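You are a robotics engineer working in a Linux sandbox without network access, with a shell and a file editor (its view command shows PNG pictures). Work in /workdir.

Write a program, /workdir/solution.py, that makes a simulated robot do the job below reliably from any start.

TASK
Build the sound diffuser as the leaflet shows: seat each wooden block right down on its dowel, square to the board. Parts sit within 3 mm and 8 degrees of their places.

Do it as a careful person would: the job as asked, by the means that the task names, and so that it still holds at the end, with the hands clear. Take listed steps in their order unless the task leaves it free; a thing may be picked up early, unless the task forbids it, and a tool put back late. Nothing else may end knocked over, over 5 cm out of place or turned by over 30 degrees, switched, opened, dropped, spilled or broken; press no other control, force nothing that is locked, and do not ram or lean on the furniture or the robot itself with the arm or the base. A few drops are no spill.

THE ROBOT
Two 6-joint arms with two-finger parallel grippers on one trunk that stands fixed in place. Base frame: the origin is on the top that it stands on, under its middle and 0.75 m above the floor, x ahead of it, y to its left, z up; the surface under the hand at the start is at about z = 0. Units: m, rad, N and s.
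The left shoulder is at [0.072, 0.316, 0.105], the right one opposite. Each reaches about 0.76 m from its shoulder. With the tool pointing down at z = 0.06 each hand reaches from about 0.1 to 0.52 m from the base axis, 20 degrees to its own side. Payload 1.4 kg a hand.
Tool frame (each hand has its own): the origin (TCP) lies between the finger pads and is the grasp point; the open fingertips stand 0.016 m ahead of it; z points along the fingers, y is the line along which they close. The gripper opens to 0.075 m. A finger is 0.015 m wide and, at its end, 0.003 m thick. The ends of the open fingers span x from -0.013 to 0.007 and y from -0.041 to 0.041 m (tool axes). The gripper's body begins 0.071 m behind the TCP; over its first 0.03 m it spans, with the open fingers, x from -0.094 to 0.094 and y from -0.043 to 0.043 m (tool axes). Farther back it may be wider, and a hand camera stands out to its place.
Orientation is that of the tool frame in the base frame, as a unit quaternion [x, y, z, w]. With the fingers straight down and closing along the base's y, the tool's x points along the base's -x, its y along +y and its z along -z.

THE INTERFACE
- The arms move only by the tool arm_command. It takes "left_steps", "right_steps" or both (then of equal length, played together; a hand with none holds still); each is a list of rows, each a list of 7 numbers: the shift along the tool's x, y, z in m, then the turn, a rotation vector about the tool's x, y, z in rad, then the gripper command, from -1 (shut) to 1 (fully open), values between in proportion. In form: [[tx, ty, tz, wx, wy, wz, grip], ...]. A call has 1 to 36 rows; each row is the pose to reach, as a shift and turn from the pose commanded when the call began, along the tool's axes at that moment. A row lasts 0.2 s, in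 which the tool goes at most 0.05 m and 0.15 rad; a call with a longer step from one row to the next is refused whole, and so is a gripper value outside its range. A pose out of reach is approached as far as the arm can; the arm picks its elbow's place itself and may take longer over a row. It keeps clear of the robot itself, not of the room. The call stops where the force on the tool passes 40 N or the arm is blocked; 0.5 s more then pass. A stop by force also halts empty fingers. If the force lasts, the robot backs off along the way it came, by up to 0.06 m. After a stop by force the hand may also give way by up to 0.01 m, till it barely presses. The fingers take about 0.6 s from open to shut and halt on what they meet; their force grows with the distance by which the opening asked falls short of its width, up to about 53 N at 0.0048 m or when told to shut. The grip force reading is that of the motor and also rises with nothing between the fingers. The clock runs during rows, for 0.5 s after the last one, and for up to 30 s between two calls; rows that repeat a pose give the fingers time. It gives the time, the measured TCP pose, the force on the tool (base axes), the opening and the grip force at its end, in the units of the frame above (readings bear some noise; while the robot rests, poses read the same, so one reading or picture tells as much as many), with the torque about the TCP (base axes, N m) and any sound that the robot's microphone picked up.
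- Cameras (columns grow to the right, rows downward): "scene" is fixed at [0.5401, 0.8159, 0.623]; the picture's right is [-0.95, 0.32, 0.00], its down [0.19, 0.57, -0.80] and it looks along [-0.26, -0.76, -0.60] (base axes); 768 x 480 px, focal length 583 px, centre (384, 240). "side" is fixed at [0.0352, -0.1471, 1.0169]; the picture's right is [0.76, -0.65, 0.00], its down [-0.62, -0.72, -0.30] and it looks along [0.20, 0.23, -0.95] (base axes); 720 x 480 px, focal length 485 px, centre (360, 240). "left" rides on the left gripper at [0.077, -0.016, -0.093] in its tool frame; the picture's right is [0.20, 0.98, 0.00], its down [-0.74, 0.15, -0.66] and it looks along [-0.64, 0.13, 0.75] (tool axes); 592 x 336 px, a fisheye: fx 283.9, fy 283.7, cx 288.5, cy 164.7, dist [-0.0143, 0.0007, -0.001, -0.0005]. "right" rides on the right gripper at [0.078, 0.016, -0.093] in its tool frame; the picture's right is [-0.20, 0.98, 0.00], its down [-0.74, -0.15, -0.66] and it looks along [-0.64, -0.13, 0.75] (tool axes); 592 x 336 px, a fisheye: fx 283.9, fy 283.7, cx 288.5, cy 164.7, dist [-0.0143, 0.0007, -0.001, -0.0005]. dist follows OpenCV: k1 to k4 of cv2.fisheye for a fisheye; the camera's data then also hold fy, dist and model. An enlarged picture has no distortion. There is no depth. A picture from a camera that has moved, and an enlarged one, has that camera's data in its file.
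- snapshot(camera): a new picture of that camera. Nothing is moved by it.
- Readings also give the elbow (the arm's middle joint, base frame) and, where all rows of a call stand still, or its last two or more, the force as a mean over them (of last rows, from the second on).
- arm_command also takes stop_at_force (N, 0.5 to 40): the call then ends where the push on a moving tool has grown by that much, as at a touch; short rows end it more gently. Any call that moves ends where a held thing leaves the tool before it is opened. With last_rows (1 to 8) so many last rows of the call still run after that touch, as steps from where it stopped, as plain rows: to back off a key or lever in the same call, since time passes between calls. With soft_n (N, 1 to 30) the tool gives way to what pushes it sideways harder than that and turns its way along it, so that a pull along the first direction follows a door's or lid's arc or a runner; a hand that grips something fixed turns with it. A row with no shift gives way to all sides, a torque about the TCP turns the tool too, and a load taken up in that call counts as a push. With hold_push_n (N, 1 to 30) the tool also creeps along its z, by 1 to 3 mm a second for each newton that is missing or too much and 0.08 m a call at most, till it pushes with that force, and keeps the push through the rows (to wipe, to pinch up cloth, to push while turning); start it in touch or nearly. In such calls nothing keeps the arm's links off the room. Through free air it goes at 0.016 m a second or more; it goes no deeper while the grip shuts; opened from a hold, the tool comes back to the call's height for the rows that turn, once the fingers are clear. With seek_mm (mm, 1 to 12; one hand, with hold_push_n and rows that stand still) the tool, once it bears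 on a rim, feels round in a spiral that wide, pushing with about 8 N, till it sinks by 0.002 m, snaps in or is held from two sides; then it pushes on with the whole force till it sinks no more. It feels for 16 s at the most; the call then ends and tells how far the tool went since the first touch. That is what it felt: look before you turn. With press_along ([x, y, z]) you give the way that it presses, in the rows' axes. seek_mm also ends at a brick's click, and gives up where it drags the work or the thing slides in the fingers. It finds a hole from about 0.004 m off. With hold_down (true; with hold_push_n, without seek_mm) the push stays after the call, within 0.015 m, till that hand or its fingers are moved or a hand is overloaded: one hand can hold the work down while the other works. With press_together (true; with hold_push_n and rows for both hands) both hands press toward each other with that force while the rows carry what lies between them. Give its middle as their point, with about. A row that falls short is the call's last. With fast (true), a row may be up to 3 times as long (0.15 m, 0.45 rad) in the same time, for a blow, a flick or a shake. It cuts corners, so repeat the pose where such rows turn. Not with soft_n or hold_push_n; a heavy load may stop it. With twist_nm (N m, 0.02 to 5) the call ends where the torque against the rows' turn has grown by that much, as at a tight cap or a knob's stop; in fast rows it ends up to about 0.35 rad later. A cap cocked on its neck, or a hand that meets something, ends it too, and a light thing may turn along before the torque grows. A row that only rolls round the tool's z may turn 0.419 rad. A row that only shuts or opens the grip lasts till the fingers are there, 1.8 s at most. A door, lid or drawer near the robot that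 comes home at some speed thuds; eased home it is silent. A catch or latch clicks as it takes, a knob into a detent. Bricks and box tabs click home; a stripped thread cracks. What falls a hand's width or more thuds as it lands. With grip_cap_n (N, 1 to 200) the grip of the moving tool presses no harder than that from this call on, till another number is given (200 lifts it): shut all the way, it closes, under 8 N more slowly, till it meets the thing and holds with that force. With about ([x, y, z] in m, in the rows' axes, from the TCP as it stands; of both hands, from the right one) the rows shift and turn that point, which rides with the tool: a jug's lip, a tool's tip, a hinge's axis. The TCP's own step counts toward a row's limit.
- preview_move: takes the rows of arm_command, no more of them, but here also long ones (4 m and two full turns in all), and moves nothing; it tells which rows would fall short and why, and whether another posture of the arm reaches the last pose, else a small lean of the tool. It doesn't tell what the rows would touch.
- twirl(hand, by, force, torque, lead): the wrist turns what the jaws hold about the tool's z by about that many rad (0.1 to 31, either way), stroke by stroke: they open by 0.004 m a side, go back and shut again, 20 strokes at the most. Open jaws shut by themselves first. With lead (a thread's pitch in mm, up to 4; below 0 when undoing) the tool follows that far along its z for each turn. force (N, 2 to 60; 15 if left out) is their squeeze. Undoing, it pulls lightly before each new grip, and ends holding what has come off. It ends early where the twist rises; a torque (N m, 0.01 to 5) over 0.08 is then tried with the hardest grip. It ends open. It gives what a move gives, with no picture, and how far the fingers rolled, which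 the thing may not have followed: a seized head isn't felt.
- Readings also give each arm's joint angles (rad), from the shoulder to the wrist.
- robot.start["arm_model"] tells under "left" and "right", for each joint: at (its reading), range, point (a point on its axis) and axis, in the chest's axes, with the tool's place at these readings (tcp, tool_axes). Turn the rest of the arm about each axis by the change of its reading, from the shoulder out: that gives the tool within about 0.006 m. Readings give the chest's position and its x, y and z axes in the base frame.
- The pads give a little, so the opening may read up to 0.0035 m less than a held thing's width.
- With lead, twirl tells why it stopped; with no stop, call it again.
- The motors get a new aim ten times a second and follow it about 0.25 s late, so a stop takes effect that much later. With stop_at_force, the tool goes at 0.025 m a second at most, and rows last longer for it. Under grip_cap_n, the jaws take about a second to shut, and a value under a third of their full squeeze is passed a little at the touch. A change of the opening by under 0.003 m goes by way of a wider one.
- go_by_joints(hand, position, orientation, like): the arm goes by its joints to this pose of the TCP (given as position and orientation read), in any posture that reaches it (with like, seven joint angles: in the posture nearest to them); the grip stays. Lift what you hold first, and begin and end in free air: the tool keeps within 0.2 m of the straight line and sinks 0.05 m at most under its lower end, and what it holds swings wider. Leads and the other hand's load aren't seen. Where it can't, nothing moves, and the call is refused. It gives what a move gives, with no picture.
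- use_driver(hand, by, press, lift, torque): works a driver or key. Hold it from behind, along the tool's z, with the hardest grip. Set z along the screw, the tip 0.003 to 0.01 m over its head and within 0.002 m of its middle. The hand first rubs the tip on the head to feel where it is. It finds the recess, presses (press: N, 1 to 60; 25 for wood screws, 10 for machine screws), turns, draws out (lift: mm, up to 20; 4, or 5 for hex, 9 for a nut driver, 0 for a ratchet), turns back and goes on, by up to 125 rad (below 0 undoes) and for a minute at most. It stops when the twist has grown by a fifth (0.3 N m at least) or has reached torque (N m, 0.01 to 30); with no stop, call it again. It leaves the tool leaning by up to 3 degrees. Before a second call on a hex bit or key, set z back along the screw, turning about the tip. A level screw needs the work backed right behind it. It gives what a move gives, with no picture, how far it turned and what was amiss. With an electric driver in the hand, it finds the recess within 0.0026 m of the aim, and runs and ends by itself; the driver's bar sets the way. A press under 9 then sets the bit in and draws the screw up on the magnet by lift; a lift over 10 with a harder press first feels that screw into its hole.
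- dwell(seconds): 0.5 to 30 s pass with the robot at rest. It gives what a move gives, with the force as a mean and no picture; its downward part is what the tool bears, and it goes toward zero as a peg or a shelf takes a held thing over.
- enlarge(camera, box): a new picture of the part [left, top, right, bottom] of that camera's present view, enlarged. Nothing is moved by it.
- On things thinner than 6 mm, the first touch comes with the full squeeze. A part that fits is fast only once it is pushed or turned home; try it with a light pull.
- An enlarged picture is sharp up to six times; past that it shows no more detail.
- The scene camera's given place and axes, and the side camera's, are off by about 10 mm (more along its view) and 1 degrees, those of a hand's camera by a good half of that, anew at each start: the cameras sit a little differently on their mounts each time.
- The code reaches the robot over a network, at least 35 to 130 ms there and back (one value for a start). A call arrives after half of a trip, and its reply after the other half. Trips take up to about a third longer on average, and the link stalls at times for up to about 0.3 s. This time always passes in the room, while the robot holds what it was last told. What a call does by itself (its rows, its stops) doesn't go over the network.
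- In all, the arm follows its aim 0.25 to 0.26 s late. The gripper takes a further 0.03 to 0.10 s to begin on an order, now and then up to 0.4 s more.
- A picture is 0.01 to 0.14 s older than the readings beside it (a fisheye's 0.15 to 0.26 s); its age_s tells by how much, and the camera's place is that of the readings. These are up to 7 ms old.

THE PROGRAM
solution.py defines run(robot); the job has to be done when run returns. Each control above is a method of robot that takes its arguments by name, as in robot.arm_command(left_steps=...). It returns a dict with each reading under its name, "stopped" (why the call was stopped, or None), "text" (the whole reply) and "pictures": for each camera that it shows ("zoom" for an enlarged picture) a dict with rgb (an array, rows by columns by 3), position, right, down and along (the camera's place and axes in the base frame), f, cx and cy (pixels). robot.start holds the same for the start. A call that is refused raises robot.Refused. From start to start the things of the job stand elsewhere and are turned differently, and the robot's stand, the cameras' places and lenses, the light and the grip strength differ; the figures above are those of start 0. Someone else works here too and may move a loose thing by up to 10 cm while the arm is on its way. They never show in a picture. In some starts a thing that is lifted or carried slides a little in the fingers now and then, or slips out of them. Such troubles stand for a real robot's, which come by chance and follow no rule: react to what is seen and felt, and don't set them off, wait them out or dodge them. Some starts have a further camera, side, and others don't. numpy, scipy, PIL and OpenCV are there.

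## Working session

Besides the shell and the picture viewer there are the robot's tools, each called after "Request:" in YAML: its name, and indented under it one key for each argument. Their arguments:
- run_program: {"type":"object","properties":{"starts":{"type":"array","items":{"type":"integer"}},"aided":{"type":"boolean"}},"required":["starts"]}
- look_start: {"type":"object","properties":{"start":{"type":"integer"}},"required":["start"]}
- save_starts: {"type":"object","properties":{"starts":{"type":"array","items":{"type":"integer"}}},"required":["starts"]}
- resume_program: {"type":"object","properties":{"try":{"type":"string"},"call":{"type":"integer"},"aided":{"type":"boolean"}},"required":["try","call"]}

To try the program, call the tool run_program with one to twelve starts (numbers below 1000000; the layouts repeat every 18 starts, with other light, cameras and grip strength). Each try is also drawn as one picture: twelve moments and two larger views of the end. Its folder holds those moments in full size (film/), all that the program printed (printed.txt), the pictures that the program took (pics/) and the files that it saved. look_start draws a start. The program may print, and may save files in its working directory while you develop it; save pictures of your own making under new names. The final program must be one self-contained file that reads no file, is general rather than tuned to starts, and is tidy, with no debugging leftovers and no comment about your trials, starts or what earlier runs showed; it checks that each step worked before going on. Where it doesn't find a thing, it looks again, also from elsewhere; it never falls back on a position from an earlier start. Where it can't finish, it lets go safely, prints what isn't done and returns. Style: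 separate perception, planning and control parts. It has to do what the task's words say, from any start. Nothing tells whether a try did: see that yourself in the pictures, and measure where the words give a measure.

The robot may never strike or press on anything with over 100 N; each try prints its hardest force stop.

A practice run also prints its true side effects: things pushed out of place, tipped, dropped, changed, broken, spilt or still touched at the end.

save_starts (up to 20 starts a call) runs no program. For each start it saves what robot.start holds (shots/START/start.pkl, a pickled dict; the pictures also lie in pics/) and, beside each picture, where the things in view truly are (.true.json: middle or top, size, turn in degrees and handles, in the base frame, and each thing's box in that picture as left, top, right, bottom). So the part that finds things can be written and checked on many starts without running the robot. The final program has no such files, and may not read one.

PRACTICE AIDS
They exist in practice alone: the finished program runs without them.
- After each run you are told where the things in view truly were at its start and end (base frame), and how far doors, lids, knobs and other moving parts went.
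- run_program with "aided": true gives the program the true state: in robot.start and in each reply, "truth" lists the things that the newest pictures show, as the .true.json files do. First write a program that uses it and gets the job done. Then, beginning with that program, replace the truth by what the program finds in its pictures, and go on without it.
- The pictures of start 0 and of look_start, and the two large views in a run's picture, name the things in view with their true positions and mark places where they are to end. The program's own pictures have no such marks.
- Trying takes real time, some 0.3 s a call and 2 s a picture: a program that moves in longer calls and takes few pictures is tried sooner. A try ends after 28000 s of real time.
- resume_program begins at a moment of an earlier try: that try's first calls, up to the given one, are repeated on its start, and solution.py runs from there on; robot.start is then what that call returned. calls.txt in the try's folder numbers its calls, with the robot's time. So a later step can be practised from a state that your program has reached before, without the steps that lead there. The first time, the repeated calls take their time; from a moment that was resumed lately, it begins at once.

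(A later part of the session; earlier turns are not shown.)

View /workdir/tmp/a.png

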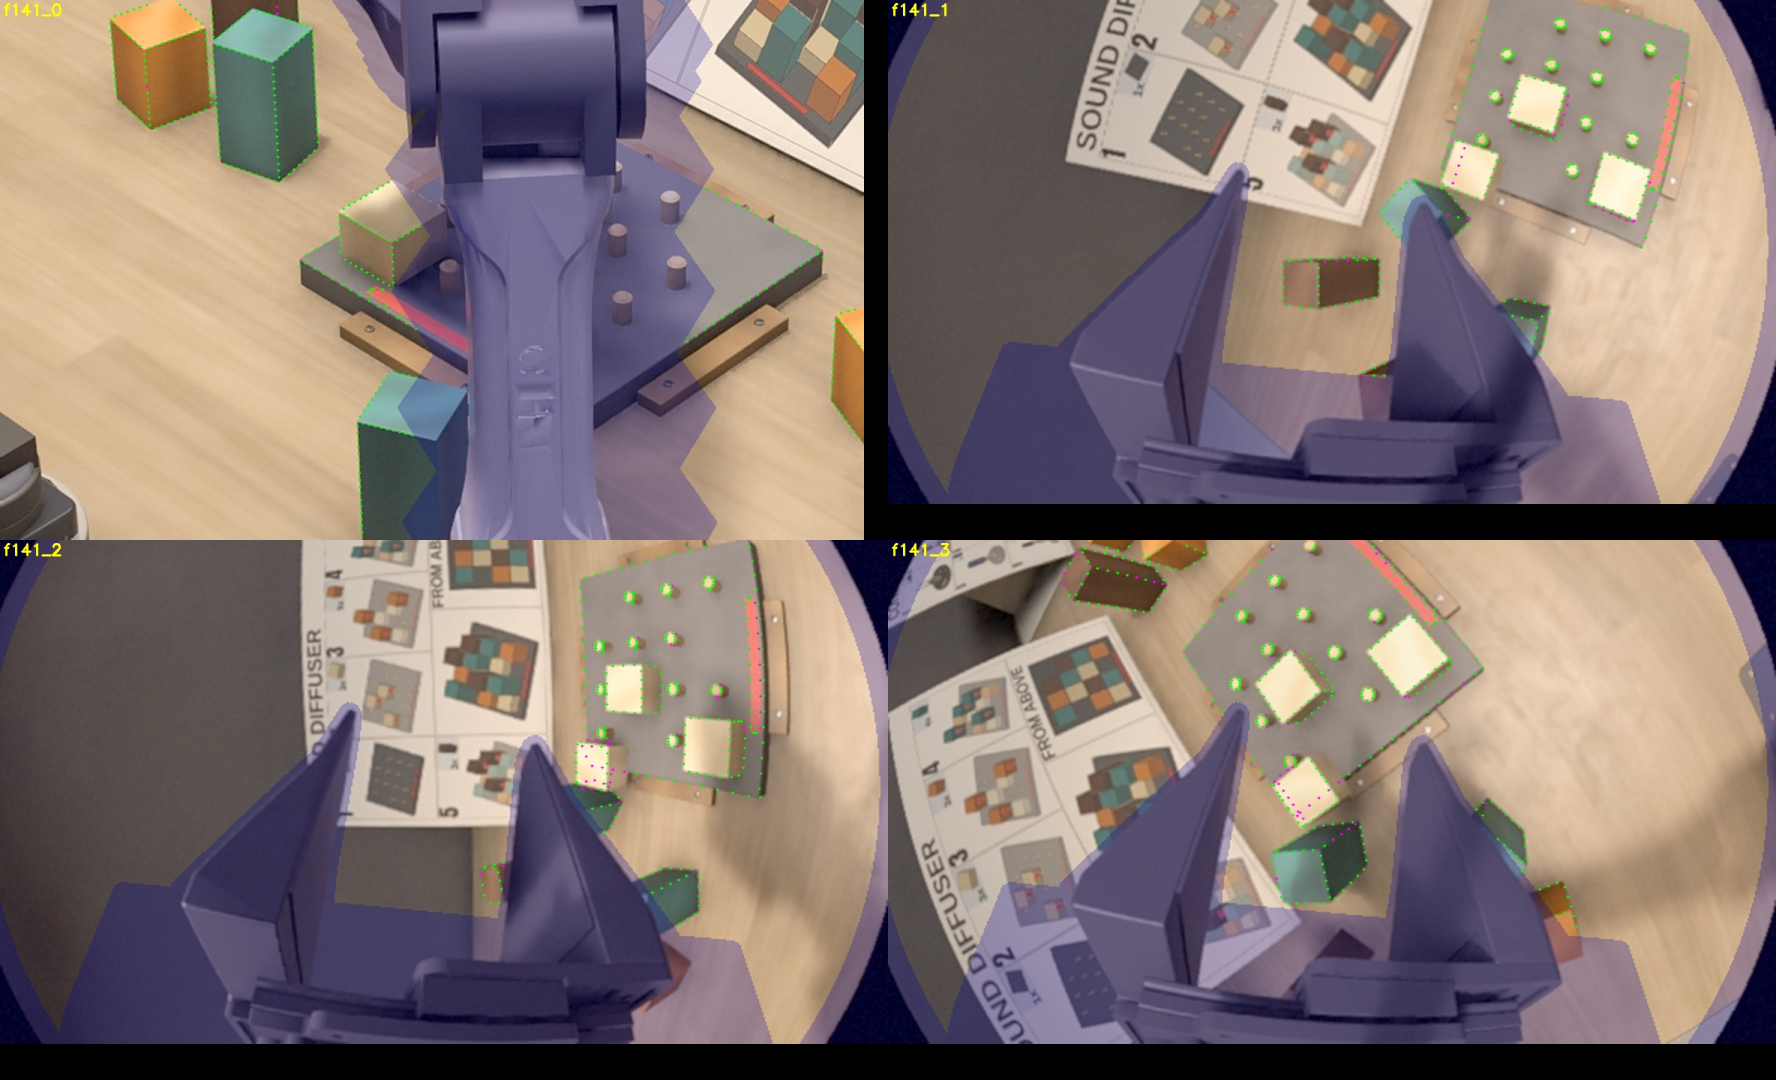

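```bash
cd /workdir; grep -n "DROPPED\|find_fallen\|SWEEP\|TAKE\|!!!\|truth\|END short" runs/022_start53/log.txt | cut -c1-250 | tail -40
```

```text
4:[55 109s] === TAKE right short [ 355.4 -249.5    0. ] [-0.   0.   4.2] tilt 26  to (1, 1) strain 0.6 heading 1
11:[71 162s]    truth short wooden block [393.  -2.  71.] yaw -90.0 tilt 0
18:[81 175s] === TAKE left short [160.1 117.8   0. ] [ -0.   -0.  -21.6] tilt 26  to (2, 2) strain 0.3 heading -89
25:[98 209s]    truth short wooden block [338. -40.  71.] yaw -90.0 tilt 0
34:[110 224s] === TAKE left short [262.8 264.4   0. ] [  0.   -0.  -44.3] tilt 26  to (3, 0) strain 0.4 heading -89
41:[124 248s] @@@ DROPPED short from [274.2 185.1 114.8] tilt -15
42:[124 248s] !!! injected drop
43:[125 249s]    truth short wooden block [260. 149.  20.] yaw 29.0 tilt 90
47:[138 280s] find_fallen short 5 views 5s None
49:[147 316s] === TAKE left short [263. 154.  -0.] [-0.   0.  -6.2] tilt 18  to (3, 0) strain 0.1 heading -89
54:[171 378s] find_fallen short 5 views 5s None
56:[177 397s] === TAKE left short [263. 154.   0.] [ 0.  -0.  -6.2] tilt 18  to (3, 0) strain 0.1 heading -89
61:[200 452s] find_fallen short 5 views 5s None
63:[206 471s] === TAKE left short [263. 154.   0.] [-0.   0.  -6.2] tilt 18  to (3, 0) strain 0.1 heading -89
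68:[229 526s] find_fallen short 5 views 5s None
70:[235 544s] === TAKE left short [263. 154.   0.] [ 0.  -0.  -6.2] tilt 18  to (3, 0) strain 0.1 heading -89
75:[258 599s] find_fallen short 5 views 2s (array([262.1, 149.6,  20. ]), [0.04, 1.0, 0.0], 'rests', True, [-0.0, np.float64(0.17), np.float64(0.36), -0.0, np.float64(0.62)], [0.0, 0.0, 0.0, 0.0, 0.0])
76:[258 599s] === TAKE left short [261.5 134.6  20. ] [ 3.  57.2 30.6] tilt 45 FALLEN z [0.04, 1.0, 0.0] goal z [0.0, 0.0, 1.0] to [200. 350.] strain 0.0 heading -90
79:[263 617s] === TAKE left short [262.7 164.7  20. ] [ -3.3 -57.2 -11.2] tilt 97 FALLEN z [-0.05, -1.0, 0.0] goal z [0.5, 0.87, 0.0] to [160. 190.] strain 2.4 heading -120
85:[280 657s]    truth short wooden block [160. 191.  46.] yaw 13.0 tilt 90
89:[287 665s] === TAKE left short [153.3 177.3  20. ] [ 29.   49.4 -34.3] tilt 45 FALLEN z [0.5, 0.87, -0.0] goal z [0.0, 0.0, 1.0] to [280. 170.] strain 0.3 heading 0
90:[291 682s]    truth short wooden block [ 94. 128.  20.] yaw -121.0 tilt 90
93:[299 697s] !!! Not done: no short block in row 4, column 1; no medium block in row 1, column 2; no medium block in row 3, column 1; no medium block in row 4, column 4; no long block in row 1, column 1; no long block in row 2, column 3; no long blo
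104:[299 697s] END short@(1, 1) [0.1 0.1 0.1] [-0.2  0.   0.5] 
105:[299 697s] END short@(2, 2) [ 0.2 -0.2  0.1] [-0.1  0.2 -0.3] 
106:[299 697s] END short [564.2 144.   -0. ] [-0.  -0.   1.4] 
```

```bash
cd /workdir; grep -n "DROPPED\|find_fallen\|SWEEP\|TAKE\|!!!\|truth\|END long " runs/022_start48/log.txt | cut -c1-250 | tail -50
```

```text
232:[476 845s] === TAKE left long [532.3 318.9  -8.3] [-22.2 -41.2 -11.9] tilt 52 FALLEN z [-0.4, -0.71, 0.58] goal z [0.0, 0.0, 1.0] to [240. -90.] strain 0.2 heading -90
234:[480 852s] === TAKE left long [532.3 318.9  -8.3] [-22.2 -41.2 -11.9] tilt 52 FALLEN z [-0.4, -0.71, 0.58] goal z [0.0, 0.0, 1.0] to [240. -90.] strain 0.2 heading -90
236:[484 858s] === TAKE left long [532.3 318.9  -8.3] [-22.2 -41.2 -11.9] tilt 52 FALLEN z [-0.4, -0.71, 0.58] goal z [0.0, 0.0, 1.0] to [240. -90.] strain 0.2 heading -90
238:[488 864s] === TAKE left long [532.3 318.9  -8.3] [-22.2 -41.2 -11.9] tilt 52 FALLEN z [-0.4, -0.71, 0.58] goal z [0.0, 0.0, 1.0] to [240. -90.] strain 0.2 heading -90
240:[492 870s] === TAKE left long [532.3 318.9  -8.3] [-22.2 -41.2 -11.9] tilt 52 FALLEN z [-0.4, -0.71, 0.58] goal z [0.0, 0.0, 1.0] to [240. -90.] strain 0.2 heading -90
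242:[496 876s] === TAKE left long [532.3 318.9  -8.3] [-22.2 -41.2 -11.9] tilt 52 FALLEN z [-0.4, -0.71, 0.58] goal z [0.0, 0.0, 1.0] to [240. -90.] strain 0.2 heading -90
244:[500 882s] === TAKE left long [532.3 318.9  -8.3] [-22.2 -41.2 -11.9] tilt 52 FALLEN z [-0.4, -0.71, 0.58] goal z [0.0, 0.0, 1.0] to [240. -90.] strain 0.2 heading -90
246:[504 889s] === TAKE left long [532.3 318.9  -8.3] [-22.2 -41.2 -11.9] tilt 52 FALLEN z [-0.4, -0.71, 0.58] goal z [0.0, 0.0, 1.0] to [240. -90.] strain 0.2 heading -90
248:[508 895s] === TAKE left long [532.3 318.9  -8.3] [-22.2 -41.2 -11.9] tilt 52 FALLEN z [-0.4, -0.71, 0.58] goal z [0.0, 0.0, 1.0] to [240. -90.] strain 0.2 heading -90
250:[512 901s] === TAKE left long [532.3 318.9  -8.3] [-22.2 -41.2 -11.9] tilt 52 FALLEN z [-0.4, -0.71, 0.58] goal z [0.0, 0.0, 1.0] to [240. -90.] strain 0.2 heading -90
252:[516 907s] === TAKE left long [532.3 318.9  -8.3] [-22.2 -41.2 -11.9] tilt 52 FALLEN z [-0.4, -0.71, 0.58] goal z [0.0, 0.0, 1.0] to [240. -90.] strain 0.2 heading -90
254:[520 913s] === TAKE left long [532.3 318.9  -8.3] [-22.2 -41.2 -11.9] tilt 52 FALLEN z [-0.4, -0.71, 0.58] goal z [0.0, 0.0, 1.0] to [240. -90.] strain 0.2 heading -90
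256:[524 919s] === TAKE left long [532.3 318.9  -8.3] [-22.2 -41.2 -11.9] tilt 52 FALLEN z [-0.4, -0.71, 0.58] goal z [0.0, 0.0, 1.0] to [240. -90.] strain 0.2 heading -90
258:[528 926s] === TAKE left long [532.3 318.9  -8.3] [-22.2 -41.2 -11.9] tilt 52 FALLEN z [-0.4, -0.71, 0.58] goal z [0.0, 0.0, 1.0] to [240. -90.] strain 0.2 heading -90
260:[532 932s] === TAKE left long [532.3 318.9  -8.3] [-22.2 -41.2 -11.9] tilt 52 FALLEN z [-0.4, -0.71, 0.58] goal z [0.0, 0.0, 1.0] to [240. -90.] strain 0.2 heading -90
262:[536 938s] === TAKE left long [532.3 318.9  -8.3] [-22.2 -41.2 -11.9] tilt 52 FALLEN z [-0.4, -0.71, 0.58] goal z [0.0, 0.0, 1.0] to [240. -90.] strain 0.2 heading -90
264:[540 944s] === TAKE left long [532.3 318.9  -8.3] [-22.2 -41.2 -11.9] tilt 52 FALLEN z [-0.4, -0.71, 0.58] goal z [0.0, 0.0, 1.0] to [240. -90.] strain 0.2 heading -90
266:[544 950s] === TAKE left long [532.3 318.9  -8.3] [-22.2 -41.2 -11.9] tilt 52 FALLEN z [-0.4, -0.71, 0.58] goal z [0.0, 0.0, 1.0] to [240. -90.] strain 0.2 heading -90
268:[548 956s] === TAKE left long [532.3 318.9  -8.3] [-22.2 -41.2 -11.9] tilt 52 FALLEN z [-0.4, -0.71, 0.58] goal z [0.0, 0.0, 1.0] to [240. -90.] strain 0.2 heading -90
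270:[552 962s] === TAKE left long [532.3 318.9  -8.3] [-22.2 -41.2 -11.9] tilt 52 FALLEN z [-0.4, -0.71, 0.58] goal z [0.0, 0.0, 1.0] to [240. -90.] strain 0.2 heading -90
272:[556 969s] === TAKE left long [532.3 318.9  -8.3] [-22.2 -41.2 -11.9] tilt 52 FALLEN z [-0.4, -0.71, 0.58] goal z [0.0, 0.0, 1.0] to [240. -90.] strain 0.2 heading -90
274:[560 975s] === TAKE left long [532.3 318.9  -8.3] [-22.2 -41.2 -11.9] tilt 52 FALLEN z [-0.4, -0.71, 0.58] goal z [0.0, 0.0, 1.0] to [240. -90.] strain 0.2 heading -90
276:[564 981s] === TAKE left long [532.3 318.9  -8.3] [-22.2 -41.2 -11.9] tilt 52 FALLEN z [-0.4, -0.71, 0.58] goal z [0.0, 0.0, 1.0] to [240. -90.] strain 0.2 heading -90
278:[568 987s] === TAKE left long [532.3 318.9  -8.3] [-22.2 -41.2 -11.9] tilt 52 FALLEN z [-0.4, -0.71, 0.58] goal z [0.0, 0.0, 1.0] to [240. -90.] strain 0.2 heading -90
280:[572 993s] === TAKE left long [532.3 318.9  -8.3] [-22.2 -41.2 -11.9] tilt 52 FALLEN z [-0.4, -0.71, 0.58] goal z [0.0, 0.0, 1.0] to [240. -90.] strain 0.2 heading -90
282:[576 999s] === TAKE left long [532.3 318.9  -8.3] [-22.2 -41.2 -11.9] tilt 52 FALLEN z [-0.4, -0.71, 0.58] goal z [0.0, 0.0, 1.0] to [240. -90.] strain 0.2 heading -90
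284:[580 1005s] === TAKE left long [532.3 318.9  -8.3] [-22.2 -41.2 -11.9] tilt 52 FALLEN z [-0.4, -0.71, 0.58] goal z [0.0, 0.0, 1.0] to [240. -90.] strain 0.2 heading -90
286:[584 1011s] === TAKE left long [532.3 318.9  -8.3] [-22.2 -41.2 -11.9] tilt 52 FALLEN z [-0.4, -0.71, 0.58] goal z [0.0, 0.0, 1.0] to [240. -90.] strain 0.2 heading -90
288:[588 1017s] === TAKE left long [532.3 318.9  -8.3] [-22.2 -41.2 -11.9] tilt 52 FALLEN z [-0.4, -0.71, 0.58] goal z [0.0, 0.0, 1.0] to [240. -90.] strain 0.2 heading -90
290:[592 1023s] === TAKE left long [532.3 318.9  -8.3] [-22.2 -41.2 -11.9] tilt 52 FALLEN z [-0.4, -0.71, 0.58] goal z [0.0, 0.0, 1.0] to [240. -90.] strain 0.2 heading -90
292:[596 1029s] === TAKE left long [532.3 318.9  -8.3] [-22.2 -41.2 -11.9] tilt 52 FALLEN z [-0.4, -0.71, 0.58] goal z [0.0, 0.0, 1.0] to [240. -90.] strain 0.2 heading -90
294:[600 1036s] === TAKE left long [532.3 318.9  -8.3] [-22.2 -41.2 -11.9] tilt 52 FALLEN z [-0.4, -0.71, 0.58] goal z [0.0, 0.0, 1.0] to [240. -90.] strain 0.2 heading -90
296:[604 1042s] === TAKE left long [532.3 318.9  -8.3] [-22.2 -41.2 -11.9] tilt 52 FALLEN z [-0.4, -0.71, 0.58] goal z [0.0, 0.0, 1.0] to [240. -90.] strain 0.2 heading -90
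298:[608 1048s] === TAKE left long [532.3 318.9  -8.3] [-22.2 -41.2 -11.9] tilt 52 FALLEN z [-0.4, -0.71, 0.58] goal z [0.0, 0.0, 1.0] to [240. -90.] strain 0.2 heading -90
300:[612 1054s] === TAKE left long [532.3 318.9  -8.3] [-22.2 -41.2 -11.9] tilt 52 FALLEN z [-0.4, -0.71, 0.58] goal z [0.0, 0.0, 1.0] to [240. -90.] strain 0.2 heading -90
302:[616 1060s] === TAKE left long [532.3 318.9  -8.3] [-22.2 -41.2 -11.9] tilt 52 FALLEN z [-0.4, -0.71, 0.58] goal z [0.0, 0.0, 1.0] to [240. -90.] strain 0.2 heading -90
304:[620 1066s] === TAKE left long [532.3 318.9  -8.3] [-22.2 -41.2 -11.9] tilt 52 FALLEN z [-0.4, -0.71, 0.58] goal z [0.0, 0.0, 1.0] to [240. -90.] strain 0.2 heading -90
306:[624 1072s] === TAKE left long [532.3 318.9  -8.3] [-22.2 -41.2 -11.9] tilt 52 FALLEN z [-0.4, -0.71, 0.58] goal z [0.0, 0.0, 1.0] to [240. -90.] strain 0.2 heading -90
308:[628 1078s] === TAKE left long [532.3 318.9  -8.3] [-22.2 -41.2 -11.9] tilt 52 FALLEN z [-0.4, -0.71, 0.58] goal z [0.0, 0.0, 1.0] to [240. -90.] strain 0.2 heading -90
310:[632 1084s] === TAKE left long [532.3 318.9  -8.3] [-22.2 -41.2 -11.9] tilt 52 FALLEN z [-0.4, -0.71, 0.58] goal z [0.0, 0.0, 1.0] to [240. -90.] strain 0.2 heading -90
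312:[636 1090s] === TAKE left long [532.3 318.9  -8.3] [-22.2 -41.2 -11.9] tilt 52 FALLEN z [-0.4, -0.71, 0.58] goal z [0.0, 0.0, 1.0] to [240. -90.] strain 0.2 heading -90
314:[640 1096s] === TAKE left long [532.3 318.9  -8.3] [-22.2 -41.2 -11.9] tilt 52 FALLEN z [-0.4, -0.71, 0.58] goal z [0.0, 0.0, 1.0] to [240. -90.] strain 0.2 heading -90
316:[644 1103s] === TAKE left long [532.3 318.9  -8.3] [-22.2 -41.2 -11.9] tilt 52 FALLEN z [-0.4, -0.71, 0.58] goal z [0.0, 0.0, 1.0] to [240. -90.] strain 0.2 heading -90
318:[648 1109s] === TAKE left long [532.3 318.9  -8.3] [-22.2 -41.2 -11.9] tilt 52 FALLEN z [-0.4, -0.71, 0.58] goal z [0.0, 0.0, 1.0] to [240. -90.] strain 0.2 heading -90
320:[652 1115s] === TAKE left long [532.3 318.9  -8.3] [-22.2 -41.2 -11.9] tilt 52 FALLEN z [-0.4, -0.71, 0.58] goal z [0.0, 0.0, 1.0] to [240. -90.] strain 0.2 heading -90
322:[658 1133s] !!! Not done: no long block in row 1, column 1; no long block in row 2, column 3; no long block in row 3, column 4; no long block in row 4, column 2; no longest block in row 1, column 3; no longest block in row 2, column 4; no longest
323:[658 1133s] END long [158.7   4.7   0. ] [ 0.   0.  -2.3] 
324:[658 1133s] END long [ 309.1 -202.     0. ] [-0.   0.  14.9] 
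326:[658 1133s] END long [326.4 238.6   0. ] [ 0.  -0.  22.8] 
335:[658 1133s] END long [532.3 318.9  -8.3] [-22.2 -41.2 -11.9] LOST
```

```bash
cd /workdir; sed -n 41,93p runs/022_start53/log.txt | cut -c1-250; grep -n "DROPPED" runs/022_start48/log.txt | cut -c1-200; sed -n 150,235p runs/022_start48/log.txt | cut -c1-230 | grep -v "   load"
```

```text
[124 248s] @@@ DROPPED short from [274.2 185.1 114.8] tilt -15
[124 248s] !!! injected drop
[125 249s]    truth short wooden block [260. 149.  20.] yaw 29.0 tilt 90
[130 255s] look l ok moved [-0.   1.3 -0.1  0.1  0.  -0.3]  lost:['short']
[133 264s] look l ok moved [ 0.2 -0.  -0.4 -0.1 -0.1  0.2]  lost:['short']
[138 280s] look l ok moved [ 0.2 -0.2  0.9 -0.1 -0.   0.2]  lost:['short']
[138 280s] find_fallen short 5 views 5s None
[147 316s] look r ok moved [-0.9  0.5 -0.2  0.1 -0.1  0. ]  
[147 316s] === TAKE left short [263. 154.  -0.] [-0.   0.  -6.2] tilt 18  to (3, 0) strain 0.1 heading -89
[155 340s] look l ok moved [ 0.3 -0.  -0.5  0.2 -0.2  0. ]  lost:['short']
[161 349s] look l ok moved [-0.4  0.5 -0.4  0.   0.3 -0.4]  lost:['short']
[166 362s] look l ok moved [ 0.3 -0.2  0.6 -0.1 -0.1  0.2]  lost:['short']
[171 378s] look l ok moved [-0.4  0.6  0.6  0.  -0.4  0.1]  lost:['short']
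[171 378s] find_fallen short 5 views 5s None
[177 397s] look r ok moved [-0.1  0.6 -0.2 -0.1 -0.1  0.1]  
[177 397s] === TAKE left short [263. 154.   0.] [ 0.  -0.  -6.2] tilt 18  to (3, 0) strain 0.1 heading -89
[184 414s] look l ok moved [ 0.2 -0.5 -0.4  0.   0.1 -0. ]  lost:['short']
[190 423s] look l ok moved [-0.3 -0.   0.   0.   0.3 -0.3]  lost:['short']
[195 436s] look l ok moved [ 0.4  0.1  0.3 -0.1 -0.1  0.3]  lost:['short']
[200 452s] look l ok moved [-0.4  0.6 -0.3  0.1 -0.3  0. ]  lost:['short']
[200 452s] find_fallen short 5 views 5s None
[206 471s] look r ok moved [-0.   0.2 -0.1 -0.   0.  -0.1]  
[206 471s] === TAKE left short [263. 154.   0.] [-0.   0.  -6.2] tilt 18  to (3, 0) strain 0.1 heading -89
[213 487s] look l ok moved [ 0.3 -0.6  0.  -0.1  0.1 -0. ]  lost:['short']
[219 496s] look l ok moved [-0.2 -0.1 -0.3  0.1  0.2 -0.4]  lost:['short']
[224 509s] look l ok moved [ 0.2  0.3  0.6 -0.  -0.   0.3]  lost:['short']
[229 526s] look l ok moved [-0.4  0.3 -0.3  0.1 -0.2  0.1]  lost:['short']
[229 526s] find_fallen short 5 views 5s None
[235 544s] look r ok moved [-0.1  0.   0.  -0.1 -0.   0. ]  
[235 544s] === TAKE left short [263. 154.   0.] [ 0.  -0.  -6.2] tilt 18  to (3, 0) strain 0.1 heading -89
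[242 561s] look l ok moved [ 0.4 -0.5  0.1 -0.1  0.1 -0. ]  lost:['short']
[248 570s] look l ok moved [-0.2 -0.  -0.3  0.1  0.2 -0.3]  lost:['short']
[253 583s] look l ok moved [ 0.1  0.2  0.4  0.  -0.1  0.2]  lost:['short']
[258 599s] look l ok moved [-0.3  0.5 -0.2  0.  -0.2  0. ]  lost:['short']
[258 599s] find_fallen short 5 views 2s (array([262.1, 149.6,  20. ]), [0.04, 1.0, 0.0], 'rests', True, [-0.0, np.float64(0.17), np.float64(0.36), -0.0, np.float64(0.62)], [0.0, 0.0, 0.0, 0.0, 0.0])
[258 599s] === TAKE left short [261.5 134.6  20. ] [ 3.  57.2 30.6] tilt 45 FALLEN z [0.04, 1.0, 0.0] goal z [0.0, 0.0, 1.0] to [200. 350.] strain 0.0 heading -90
[263 617s]    way up short 1.00 FLIPPED
[263 617s] look l ok moved [-0.3 -1.6 -0.3 -0.1  0.  -0.2]  
[263 617s] === TAKE left short [262.7 164.7  20. ] [ -3.3 -57.2 -11.2] tilt 97 FALLEN z [-0.05, -1.0, 0.0] goal z [0.5, 0.87, 0.0] to [160. 190.] strain 2.4 heading -120
[268 633s] look l ok moved [ 0.4  0.4  0.3  0.1  0.3 -0. ]  
[270 636s] look l ok moved [0.  0.2 0.  0.  0.  0.1]  
[272 638s] look l ok moved [-0.1  0.   0.  -0.1 -0.1  0. ]  
[275 641s]    load True 47 0.72 change [-0.4  0.  -0.3  0.  -0.   0.1] vs plan [ 0.3  0.  -1.3 -0.2 -0.2  0.1]
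[275 641s] look l ok moved [-0.1 -0.3 -0.2  0.1  0.  -0. ] short [262.1 165.   20.2] [ -2.9 -57.2  32.4] 
[280 657s]    truth short wooden block [160. 191.  46.] yaw 13.0 tilt 90
[281 657s]    load True 47 0.66 change [ 0.1  0.  -0.   0.1 -0.  -0. ] vs plan [ 0.3  0.  -1.3 -0.1 -0.3  0.1]
[281 657s] look l ok moved [-0.3 -1.1  0.3 -0.2  0.  -0.1] short [153.5 178.6  45.4] [29.3 49.2 32.7] 
[287 665s] look l ok moved [ 0.3  0.1 -0.1  0.  -0.1  0.1]  
[287 665s] === TAKE left short [153.3 177.3  20. ] [ 29.   49.4 -34.3] tilt 45 FALLEN z [0.5, 0.87, -0.0] goal z [0.0, 0.0, 1.0] to [280. 170.] strain 0.3 heading 0
[291 682s]    truth short wooden block [ 94. 128.  20.] yaw -121.0 tilt 90
[292 682s] look l ok moved [ 0.7  0.8 -0.4  0.3 -0.2 -0.1]  lost:['short']
[297 689s] look l ok moved [-0.5  0.7  1.2 -0.1 -0.2  0.2]  
[299 697s] !!! Not done: no short block in row 4, column 1; no medium block in row 1, column 2; no medium block in row 3, column 1; no medium block in row 4, column 4; no long block in row 1, column 1; no long block in row 2, column 3; no long block 
41:[121 265s] @@@ DROPPED short from [256.7 272.2 116.8] tilt 2
85:[187 368s] @@@ DROPPED medium from [333.2 273.2 168.3] tilt -15
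159:[330 613s] @@@ DROPPED long from [432.  157.5 190.3] tilt -8
[317 590s] === TAKE left long [220.6 -89.8  -0. ] [-0.  -0.   0.8] tilt 18  to (0, 0) strain 0.1 heading -91
[320 596s] look l ok moved [ 0.7 -0.1  0.5  0.1 -0.2  0.2]  
[322 599s] look l ok moved [ 0.1 -0.3  0.  -0.   0.  -0. ]  
[324 601s] look l ok moved [ 0.1 -0.2  0.2 -0.   0.  -0.1]  
[326 603s] look l ok moved [-0.   0.  -0.3  0.   0.  -0. ] long [219.8 -90.2   0.2] [0.1 0.  0.7] 
[327 605s] --- seat [array([ 0.1, 12. , 35.7]), array([ 0. ,  4. , 20.7]), array([ 0. ,  0. , 20.7])]
[329 610s]    truth long wooden block [447. 148. 230.] yaw 88.0 tilt 25
[330 613s]    truth long wooden block [520. 290.  20.] yaw 180.0 tilt 90
[330 613s] @@@ DROPPED long from [432.  157.5 190.3] tilt -8
[330 613s] !!! injected drop
[335 620s] look l ok moved [-0.5  0.4 -0.6 -0.1  0.   0. ]  lost:['long']
[340 634s] look l ok moved [-0.5 -0.9 -0.5 -0.   0.1 -0.3]  lost:['long']
[343 638s] look l ok moved [ 0.7  1.   0.9  0.1 -0.2  0.2]  lost:['long']
[343 638s] find_fallen long 4 views 2s (array([516.5, 290.3,  14.8]), [0.4, 0.71, -0.58], 'rests', np.False_, [np.float64(0.38), -0.0, np.float64(0.02), np.float64(0.05)], [-0.44, 0.0, 0.0, 0.0])
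[343 638s]    way up long 0.44 FLIPPED
[343 638s] === TAKE left long [532.3 318.9  -8.3] [-22.2 -41.2 -11.9] tilt 52 FALLEN z [-0.4, -0.71, 0.58] goal z [0.0, 0.0, 1.0] to [240. -90.] strain 0.2 heading -90
[347 655s] look l ok moved [-0.2 -0.2 -0.  -0.2 -0.1 -0. ]  lost:['long']
[348 655s] === TAKE left long [532.3 318.9  -8.3] [-22.2 -41.2 -11.9] tilt 52 FALLEN z [-0.4, -0.71, 0.58] goal z [0.0, 0.0, 1.0] to [240. -90.] strain 0.2 heading -90
[351 660s] look l ok moved [-0.   0.4 -0.  -0.  -0.   0. ]  lost:['long']
[352 660s] === TAKE left long [532.3 318.9  -8.3] [-22.2 -41.2 -11.9] tilt 52 FALLEN z [-0.4, -0.71, 0.58] goal z [0.0, 0.0, 1.0] to [240. -90.] strain 0.2 heading -90
[355 666s] look l ok moved [ 0.   0.   0.1 -0.  -0.  -0. ]  lost:['long']
[356 666s] === TAKE left long [532.3 318.9  -8.3] [-22.2 -41.2 -11.9] tilt 52 FALLEN z [-0.4, -0.71, 0.58] goal z [0.0, 0.0, 1.0] to [240. -90.] strain 0.2 heading -90
[359 672s] look l ok moved [ 0.   0.1 -0.2 -0.   0.  -0. ]  lost:['long']
[360 672s] === TAKE left long [532.3 318.9  -8.3] [-22.2 -41.2 -11.9] tilt 52 FALLEN z [-0.4, -0.71, 0.58] goal z [0.0, 0.0, 1.0] to [240. -90.] strain 0.2 heading -90
[363 678s] look l ok moved [ 0.1 -0.   0.3 -0.  -0.   0. ]  lost:['long']
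[364 678s] === TAKE left long [532.3 318.9  -8.3] [-22.2 -41.2 -11.9] tilt 52 FALLEN z [-0.4, -0.71, 0.58] goal z [0.0, 0.0, 1.0] to [240. -90.] strain 0.2 heading -90
[367 684s] look l ok moved [ 0.  -0.6 -0.1  0.  -0.  -0. ]  lost:['long']
[368 684s] === TAKE left long [532.3 318.9  -8.3] [-22.2 -41.2 -11.9] tilt 52 FALLEN z [-0.4, -0.71, 0.58] goal z [0.0, 0.0, 1.0] to [240. -90.] strain 0.2 heading -90
[371 690s] look l ok moved [-0.1 -0.1 -0.1 -0.   0.1 -0. ]  lost:['long']
[372 690s] === TAKE left long [532.3 318.9  -8.3] [-22.2 -41.2 -11.9] tilt 52 FALLEN z [-0.4, -0.71, 0.58] goal z [0.0, 0.0, 1.0] to [240. -90.] strain 0.2 heading -90
[375 696s] look l ok moved [-0.  -0.1 -0.  -0.   0.  -0. ]  lost:['long']
[376 696s] === TAKE left long [532.3 318.9  -8.3] [-22.2 -41.2 -11.9] tilt 52 FALLEN z [-0.4, -0.71, 0.58] goal z [0.0, 0.0, 1.0] to [240. -90.] strain 0.2 heading -90
[379 702s] look l ok moved [-0.   0.1 -0.1 -0.   0.  -0. ]  lost:['long']
[380 702s] === TAKE left long [532.3 318.9  -8.3] [-22.2 -41.2 -11.9] tilt 52 FALLEN z [-0.4, -0.71, 0.58] goal z [0.0, 0.0, 1.0] to [240. -90.] strain 0.2 heading -90
[383 708s] look l ok moved [ 0.  0. -0. -0. -0. -0.]  lost:['long']
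[384 708s] === TAKE left long [532.3 318.9  -8.3] [-22.2 -41.2 -11.9] tilt 52 FALLEN z [-0.4, -0.71, 0.58] goal z [0.0, 0.0, 1.0] to [240. -90.] strain 0.2 heading -90
[387 714s] look l ok moved [ 0.1 -0.3  0.3  0.  -0.  -0. ]  lost:['long']
[388 714s] === TAKE left long [532.3 318.9  -8.3] [-22.2 -41.2 -11.9] tilt 52 FALLEN z [-0.4, -0.71, 0.58] goal z [0.0, 0.0, 1.0] to [240. -90.] strain 0.2 heading -90
[391 719s] look l ok moved [-0.1 -0.   0.1  0.  -0.   0. ]  lost:['long']
[392 719s] === TAKE left long [532.3 318.9  -8.3] [-22.2 -41.2 -11.9] tilt 52 FALLEN z [-0.4, -0.71, 0.58] goal z [0.0, 0.0, 1.0] to [240. -90.] strain 0.2 heading -90
[395 725s] look l ok moved [-0.1  0.2 -0.  -0.  -0.  -0. ]  lost:['long']
[396 725s] === TAKE left long [532.3 318.9  -8.3] [-22.2 -41.2 -11.9] tilt 52 FALLEN z [-0.4, -0.71, 0.58] goal z [0.0, 0.0, 1.0] to [240. -90.] strain 0.2 heading -90
[399 731s] look l ok moved [ 0.   0.1 -0.  -0.   0.   0. ]  lost:['long']
[400 731s] === TAKE left long [532.3 318.9  -8.3] [-22.2 -41.2 -11.9] tilt 52 FALLEN z [-0.4, -0.71, 0.58] goal z [0.0, 0.0, 1.0] to [240. -90.] strain 0.2 heading -90
[403 737s] look l ok moved [ 0.1  0.3  0.1  0.  -0.   0. ]  lost:['long']
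[404 737s] === TAKE left long [532.3 318.9  -8.3] [-22.2 -41.2 -11.9] tilt 52 FALLEN z [-0.4, -0.71, 0.58] goal z [0.0, 0.0, 1.0] to [240. -90.] strain 0.2 heading -90
[407 743s] look l ok moved [ 0.  -0.5  0.1  0.   0.  -0. ]  lost:['long']
[408 743s] === TAKE left long [532.3 318.9  -8.3] [-22.2 -41.2 -11.9] tilt 52 FALLEN z [-0.4, -0.71, 0.58] goal z [0.0, 0.0, 1.0] to [240. -90.] strain 0.2 heading -90
[411 749s] look l ok moved [-0.   0.2 -0.1 -0.   0.  -0. ]  lost:['long']
[412 749s] === TAKE left long [532.3 318.9  -8.3] [-22.2 -41.2 -11.9] tilt 52 FALLEN z [-0.4, -0.71, 0.58] goal z [0.0, 0.0, 1.0] to [240. -90.] strain 0.2 heading -90
[415 755s] look l ok moved [-0.   0.3 -0.2  0.  -0.   0. ]  lost:['long']
[416 755s] === TAKE left long [532.3 318.9  -8.3] [-22.2 -41.2 -11.9] tilt 52 FALLEN z [-0.4, -0.71, 0.58] goal z [0.0, 0.0, 1.0] to [240. -90.] strain 0.2 heading -90
[419 761s] look l ok moved [-0.  -0.1 -0.2 -0.   0.  -0. ]  lost:['long']
[420 761s] === TAKE left long [532.3 318.9  -8.3] [-22.2 -41.2 -11.9] tilt 52 FALLEN z [-0.4, -0.71, 0.58] goal z [0.0, 0.0, 1.0] to [240. -90.] strain 0.2 heading -90
[423 767s] look l ok moved [-0.  -0.1  0.1  0.   0.  -0. ]  lost:['long']
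[424 767s] === TAKE left long [532.3 318.9  -8.3] [-22.2 -41.2 -11.9] tilt 52 FALLEN z [-0.4, -0.71, 0.58] goal z [0.0, 0.0, 1.0] to [240. -90.] strain 0.2 heading -90
[427 773s] look l ok moved [ 0.  -0.   0.2  0.  -0.   0. ]  lost:['long']
[428 773s] === TAKE left long [532.3 318.9  -8.3] [-22.2 -41.2 -11.9] tilt 52 FALLEN z [-0.4, -0.71, 0.58] goal z [0.0, 0.0, 1.0] to [240. -90.] strain 0.2 heading -90
[431 779s] look l ok moved [ 0.  -0.1  0.1 -0.  -0.   0. ]  lost:['long']
[432 779s] === TAKE left long [532.3 318.9  -8.3] [-22.2 -41.2 -11.9] tilt 52 FALLEN z [-0.4, -0.71, 0.58] goal z [0.0, 0.0, 1.0] to [240. -90.] strain 0.2 heading -90
[435 785s] look l ok moved [-0.  -0.1 -0.2 -0.   0.  -0. ]  lost:['long']
[436 785s] === TAKE left long [532.3 318.9  -8.3] [-22.2 -41.2 -11.9] tilt 52 FALLEN z [-0.4, -0.71, 0.58] goal z [0.0, 0.0, 1.0] to [240. -90.] strain 0.2 heading -90
[439 791s] look l ok moved [-0.   0.   0.1  0.  -0.  -0. ]  lost:['long']
[440 791s] === TAKE left long [532.3 318.9  -8.3] [-22.2 -41.2 -11.9] tilt 52 FALLEN z [-0.4, -0.71, 0.58] goal z [0.0, 0.0, 1.0] to [240. -90.] strain 0.2 heading -90
[443 797s] look l ok moved [ 0.1 -0.   0.1  0.   0.   0. ]  lost:['long']
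[444 797s] === TAKE left long [532.3 318.9  -8.3] [-22.2 -41.2 -11.9] tilt 52 FALLEN z [-0.4, -0.71, 0.58] goal z [0.0, 0.0, 1.0] to [240. -90.] strain 0.2 heading -90
[447 803s] look l ok moved [-0. -0.  0.  0.  0.  0.]  lost:['long']
[448 803s] === TAKE left long [532.3 318.9  -8.3] [-22.2 -41.2 -11.9] tilt 52 FALLEN z [-0.4, -0.71, 0.58] goal z [0.0, 0.0, 1.0] to [240. -90.] strain 0.2 heading -90
[451 809s] look l ok moved [ 0. -0. -0.  0.  0.  0.]  lost:['long']
[452 809s] === TAKE left long [532.3 318.9  -8.3] [-22.2 -41.2 -11.9] tilt 52 FALLEN z [-0.4, -0.71, 0.58] goal z [0.0, 0.0, 1.0] to [240. -90.] strain 0.2 heading -90
[455 815s] look l ok moved [ 0.  -0.1 -0.  -0.  -0.  -0. ]  lost:['long']
[456 815s] === TAKE left long [532.3 318.9  -8.3] [-22.2 -41.2 -11.9] tilt 52 FALLEN z [-0.4, -0.71, 0.58] goal z [0.0, 0.0, 1.0] to [240. -90.] strain 0.2 heading -90
[459 821s] look l ok moved [ 0.   0.4 -0.3  0.   0.   0. ]  lost:['long']
[460 821s] === TAKE left long [532.3 318.9  -8.3] [-22.2 -41.2 -11.9] tilt 52 FALLEN z [-0.4, -0.71, 0.58] goal z [0.0, 0.0, 1.0] to [240. -90.] strain 0.2 heading -90
[463 827s] look l ok moved [-0.  -0.1 -0.   0.   0.  -0. ]  lost:['long']
[464 827s] === TAKE left long [532.3 318.9  -8.3] [-22.2 -41.2 -11.9] tilt 52 FALLEN z [-0.4, -0.71, 0.58] goal z [0.0, 0.0, 1.0] to [240. -90.] strain 0.2 heading -90
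[467 833s] look l ok moved [ 0.   0.1  0.1  0.  -0.  -0. ]  lost:['long']
[468 833s] === TAKE left long [532.3 318.9  -8.3] [-22.2 -41.2 -11.9] tilt 52 FALLEN z [-0.4, -0.71, 0.58] goal z [0.0, 0.0, 1.0] to [240. -90.] strain 0.2 heading -90
[471 839s] look l ok moved [ 0.   0.1  0.  -0.  -0.   0. ]  lost:['long']
[472 839s] === TAKE left long [532.3 318.9  -8.3] [-22.2 -41.2 -11.9] tilt 52 FALLEN z [-0.4, -0.71, 0.58] goal z [0.0, 0.0, 1.0] to [240. -90.] strain 0.2 heading -90
[475 845s] look l ok moved [ 0. -0. -0. -0.  0.  0.]  lost:['long']
[476 845s] === TAKE left long [532.3 318.9  -8.3] [-22.2 -41.2 -11.9] tilt 52 FALLEN z [-0.4, -0.71, 0.58] goal z [0.0, 0.0, 1.0] to [240. -90.] strain 0.2 heading -90
[479 852s] look l ok moved [ 0. -0. -0.  0.  0.  0.]  lost:['long']
[480 852s] === TAKE left long [532.3 318.9  -8.3] [-22.2 -41.2 -11.9] tilt 52 FALLEN z [-0.4, -0.71, 0.58] goal z [0.0, 0.0, 1.0] to [240. -90.] strain 0.2 heading -90
[483 858s] look l ok moved [-0.1 -0.1 -0.1 -0.   0.  -0. ]  lost:['long']
```

```bash
cd /workdir; ls runs/*/fallen*.pkl | wc -l; ls runs/*/fallen*.pkl | tr '\n' ' '; ls tmp/*.py; cat dev/lib.py; df -h . | tail -1; du -sh runs
```

```text
131
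runs/013_start23/fallen213.pkl runs/013_start23/fallen239.pkl runs/013_start23/fallen386.pkl runs/013_start23/fallen475.pkl runs/013_start23/fallen663.pkl runs/013_start24/fallen143.pkl runs/013_start24/fallen309.pkl runs/013_start24/fallen352.pkl runs/013_start24/fallen389.pkl runs/013_start24/fallen437.pkl runs/013_start24/fallen630.pkl runs/013_start30/fallen099.pkl runs/013_start30/fallen396.pkl runs/013_start30/fallen520.pkl runs/013_start30/fallen629.pkl runs/013_start30/fallen725.pkl runs/013_start30/fallen738.pkl runs/013_start30/fallen755.pkl runs/013_start32/fallen160.pkl runs/013_start32/fallen308.pkl runs/013_start32/fallen511.pkl runs/013_start32/fallen525.pkl runs/013_start32/fallen542.pkl runs/013_start32/fallen556.pkl runs/013_start32/fallen729.pkl runs/014_start30/fallen1067.pkl runs/014_start30/fallen1079.pkl runs/014_start30/fallen1095.pkl runs/014_start30/fallen190.pkl runs/014_start30/fallen296.pkl runs/014_start30/fallen309.pkl runs/014_start30/fallen323.pkl runs/014_start30/fallen435.pkl runs/014_start30/fallen464.pkl runs/014_start30/fallen535.pkl runs/014_start30/fallen550.pkl runs/014_start30/fallen568.pkl runs/014_start30/fallen582.pkl runs/014_start30/fallen649.pkl runs/014_start30/fallen665.pkl runs/014_start30/fallen679.pkl runs/014_start30/fallen692.pkl runs/014_start30/fallen723.pkl runs/014_start30/fallen794.pkl runs/014_start30/fallen807.pkl runs/014_start30/fallen824.pkl runs/014_start30/fallen839.pkl runs/014_start30/fallen897.pkl runs/014_start30/fallen910.pkl runs/014_start31/fallen1038.pkl runs/014_start31/fallen1051.pkl runs/014_start31/fallen186.pkl runs/014_start31/fallen218.pkl runs/014_start31/fallen246.pkl runs/014_start31/fallen383.pkl runs/014_start31/fallen447.pkl runs/014_start31/fallen619.pkl runs/014_start31/fallen699.pkl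 runs/014_start31/fallen811.pkl runs/014_start31/fallen827.pkl runs/014_start31/fallen847.pkl runs/014_start31/fallen861.pkl runs/014_start31/fallen879.pkl runs/014_start32/fallen223.pkl runs/014_start32/fallen451.pkl runs/014_start32/fallen462.pkl runs/014_start32/fallen478.pkl runs/014_start32/fallen493.pkl runs/014_start32/fallen621.pkl runs/014_start32/fallen748.pkl runs/014_start32/fallen875.pkl runs/014_start32/fallen891.pkl runs/014_start32/fallen909.pkl runs/014_start32/fallen923.pkl runs/014_start32/fallen955.pkl runs/014_start34/fallen237.pkl runs/014_start34/fallen416.pkl runs/014_start34/fallen442.pkl runs/014_start34/fallen546.pkl runs/014_start36/fallen192.pkl runs/014_start36/fallen211.pkl runs/014_start36/fallen282.pkl runs/014_start36/fallen408.pkl runs/014_start36/fallen423.pkl runs/014_start36/fallen437.pkl runs/014_start36/fallen452.pkl runs/014_start36/fallen480.pkl runs/014_start36/fallen561.pkl runs/014_start36/fallen729.pkl runs/014_start36/fallen877.pkl runs/014_start37/fallen1001.pkl runs/014_start37/fallen1015.pkl runs/014_start37/fallen135.pkl runs/014_start37/fallen267.pkl runs/014_start37/fallen283.pkl runs/014_start37/fallen300.pkl runs/014_start37/fallen313.pkl runs/014_start37/fallen334.pkl runs/014_start37/fallen442.pkl runs/014_start37/fallen590.pkl runs/014_start37/fallen627.pkl runs/014_start37/fallen781.pkl runs/014_start37/fallen969.pkl runs/014_start37/fallen983.pkl runs/016_start50/fallen429.pkl runs/016_start50/fallen531.pkl runs/022_start38/fallen141.pkl runs/022_start45/fallen092.pkl runs/022_start45/fallen141.pkl runs/022_start45/fallen342.pkl runs/022_start45/fallen459.pkl runs/022_start45/fallen563.pkl runs/022_start45/fallen674.pkl runs/022_start46/fallen208.pkl runs/022_start46/fallen358.pkl runs/022_start46/fallen471.pkl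 runs/022_start46/fallen594.pkl runs/022_start48/fallen198.pkl runs/022_start48/fallen343.pkl runs/022_start53/fallen138.pkl runs/022_start53/fallen171.pkl runs/022_start53/fallen200.pkl runs/022_start53/fallen229.pkl runs/022_start53/fallen258.pkl runs/022_start68/fallen148.pkl runs/022_start68/fallen161.pkl runs/022_start68/fallen359.pkl runs/022_start68/fallen483.pkl runs/022_start68/fallen592.pkl runs/022_start68/fallen656.pkl runs/022_start68/fallen692.pkl tmp/_all.py
tmp/_rep.py
tmp/ang.py
tmp/bare.py
tmp/bare2.py
tmp/bias.py
tmp/boot.py
tmp/both.py
tmp/col.py
tmp/d33.py
tmp/det.py
tmp/drops.py
tmp/e1.py
tmp/e2.py
tmp/e3.py
tmp/err.py
tmp/exp1.py
tmp/fin.py
tmp/fine.py
tmp/g.py
tmp/geo.py
tmp/ghost.py
tmp/heldcol.py
tmp/k.py
tmp/m.py
tmp/m2.py
tmp/m3.py
tmp/m4.py
tmp/noside.py
tmp/oor.py
tmp/p0.py
tmp/plan.py
tmp/probe.py
tmp/probefit.py
tmp/probefit2.py
tmp/r30.py
tmp/self.py
tmp/self2.py
tmp/self3.py
tmp/self4.py
tmp/showloads.py
tmp/slide.py
tmp/sub.py
tmp/surv.py
tmp/thud.py
import glob,sys,pickle,json,os,time
_src=''.join(open(f).read() for f in sorted(glob.glob('/workdir/parts/*.py')))
open('/workdir/tmp/_all.py','w').write(_src)
exec(compile(_src,'/workdir/tmp/_all.py','exec'))
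np.set_printoptions(precision=3,suppress=True,linewidth=200)
YB=[.18,-.02,-.02,.08,.08,.08,.08,.18,.13,.13,.08,.08,.08,.03,.08,-.12,.08,-.02]
def truth_of(n):
    i=n%18; seen={}
    for c in ['side','scene','left','right']:
        for t in json.load(open(f'/workdir/shots/{i}/pics/000_{c}.true.json'))['things']:
            if 'wooden' in t['name']: seen[tuple(t['centre'])]=t
    bl=[Block(t['name'].split()[0],upright([*t['centre'][:2],t['size'][2]/2],np.radians(t['yaw']))) for t in seen.values()]
    return Board(upright([.32 if i==13 else .37,YB[i],0])),bl
def draw(view,edges,k=1,gamma=.7):
    im=(255*(view.rgb[...,::-1]/255)**gamma).astype(np.uint8)
    im=cv2.resize(im,None,fx=k,fy=k,interpolation=cv2.INTER_CUBIC)
    for e in (edges if isinstance(edges,list) else [edges]):
        if not len(e.owner): continue
        px=e.seen()[1]
        ok=np.ones(len(px),bool)
        if hasattr(e,'found'):
            _,g,w=e.misses(1.3); ok=(abs(g)<1.3)&(w>0)
        for p,o in zip(px,ok): cv2.circle(im,tuple(np.rint(((p+.5)*k-.5)*8).astype(int).tolist()),8,(0,255,0) if o else (255,0,255),-1,cv2.LINE_AA,3)
    return im
def sheet(ims,n,path='/workdir/tmp/a.png',size=None):
    h=max(i.shape[0] for i in ims); w=max(i.shape[1] for i in ims)
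    out=np.zeros((-(-len(ims)//n)*h,n*w,3),np.uint8)
    for k,i in enumerate(ims): out[k//n*h:k//n*h+i.shape[0],k%n*w:k%n*w+i.shape[1]]=i
    if size: out=cv2.resize(out,None,fx=size,fy=size,interpolation=cv2.INTER_AREA)
    cv2.imwrite(path,out)
/dev/vda        252G   11G   71G  13% /
8.4G	runs
```

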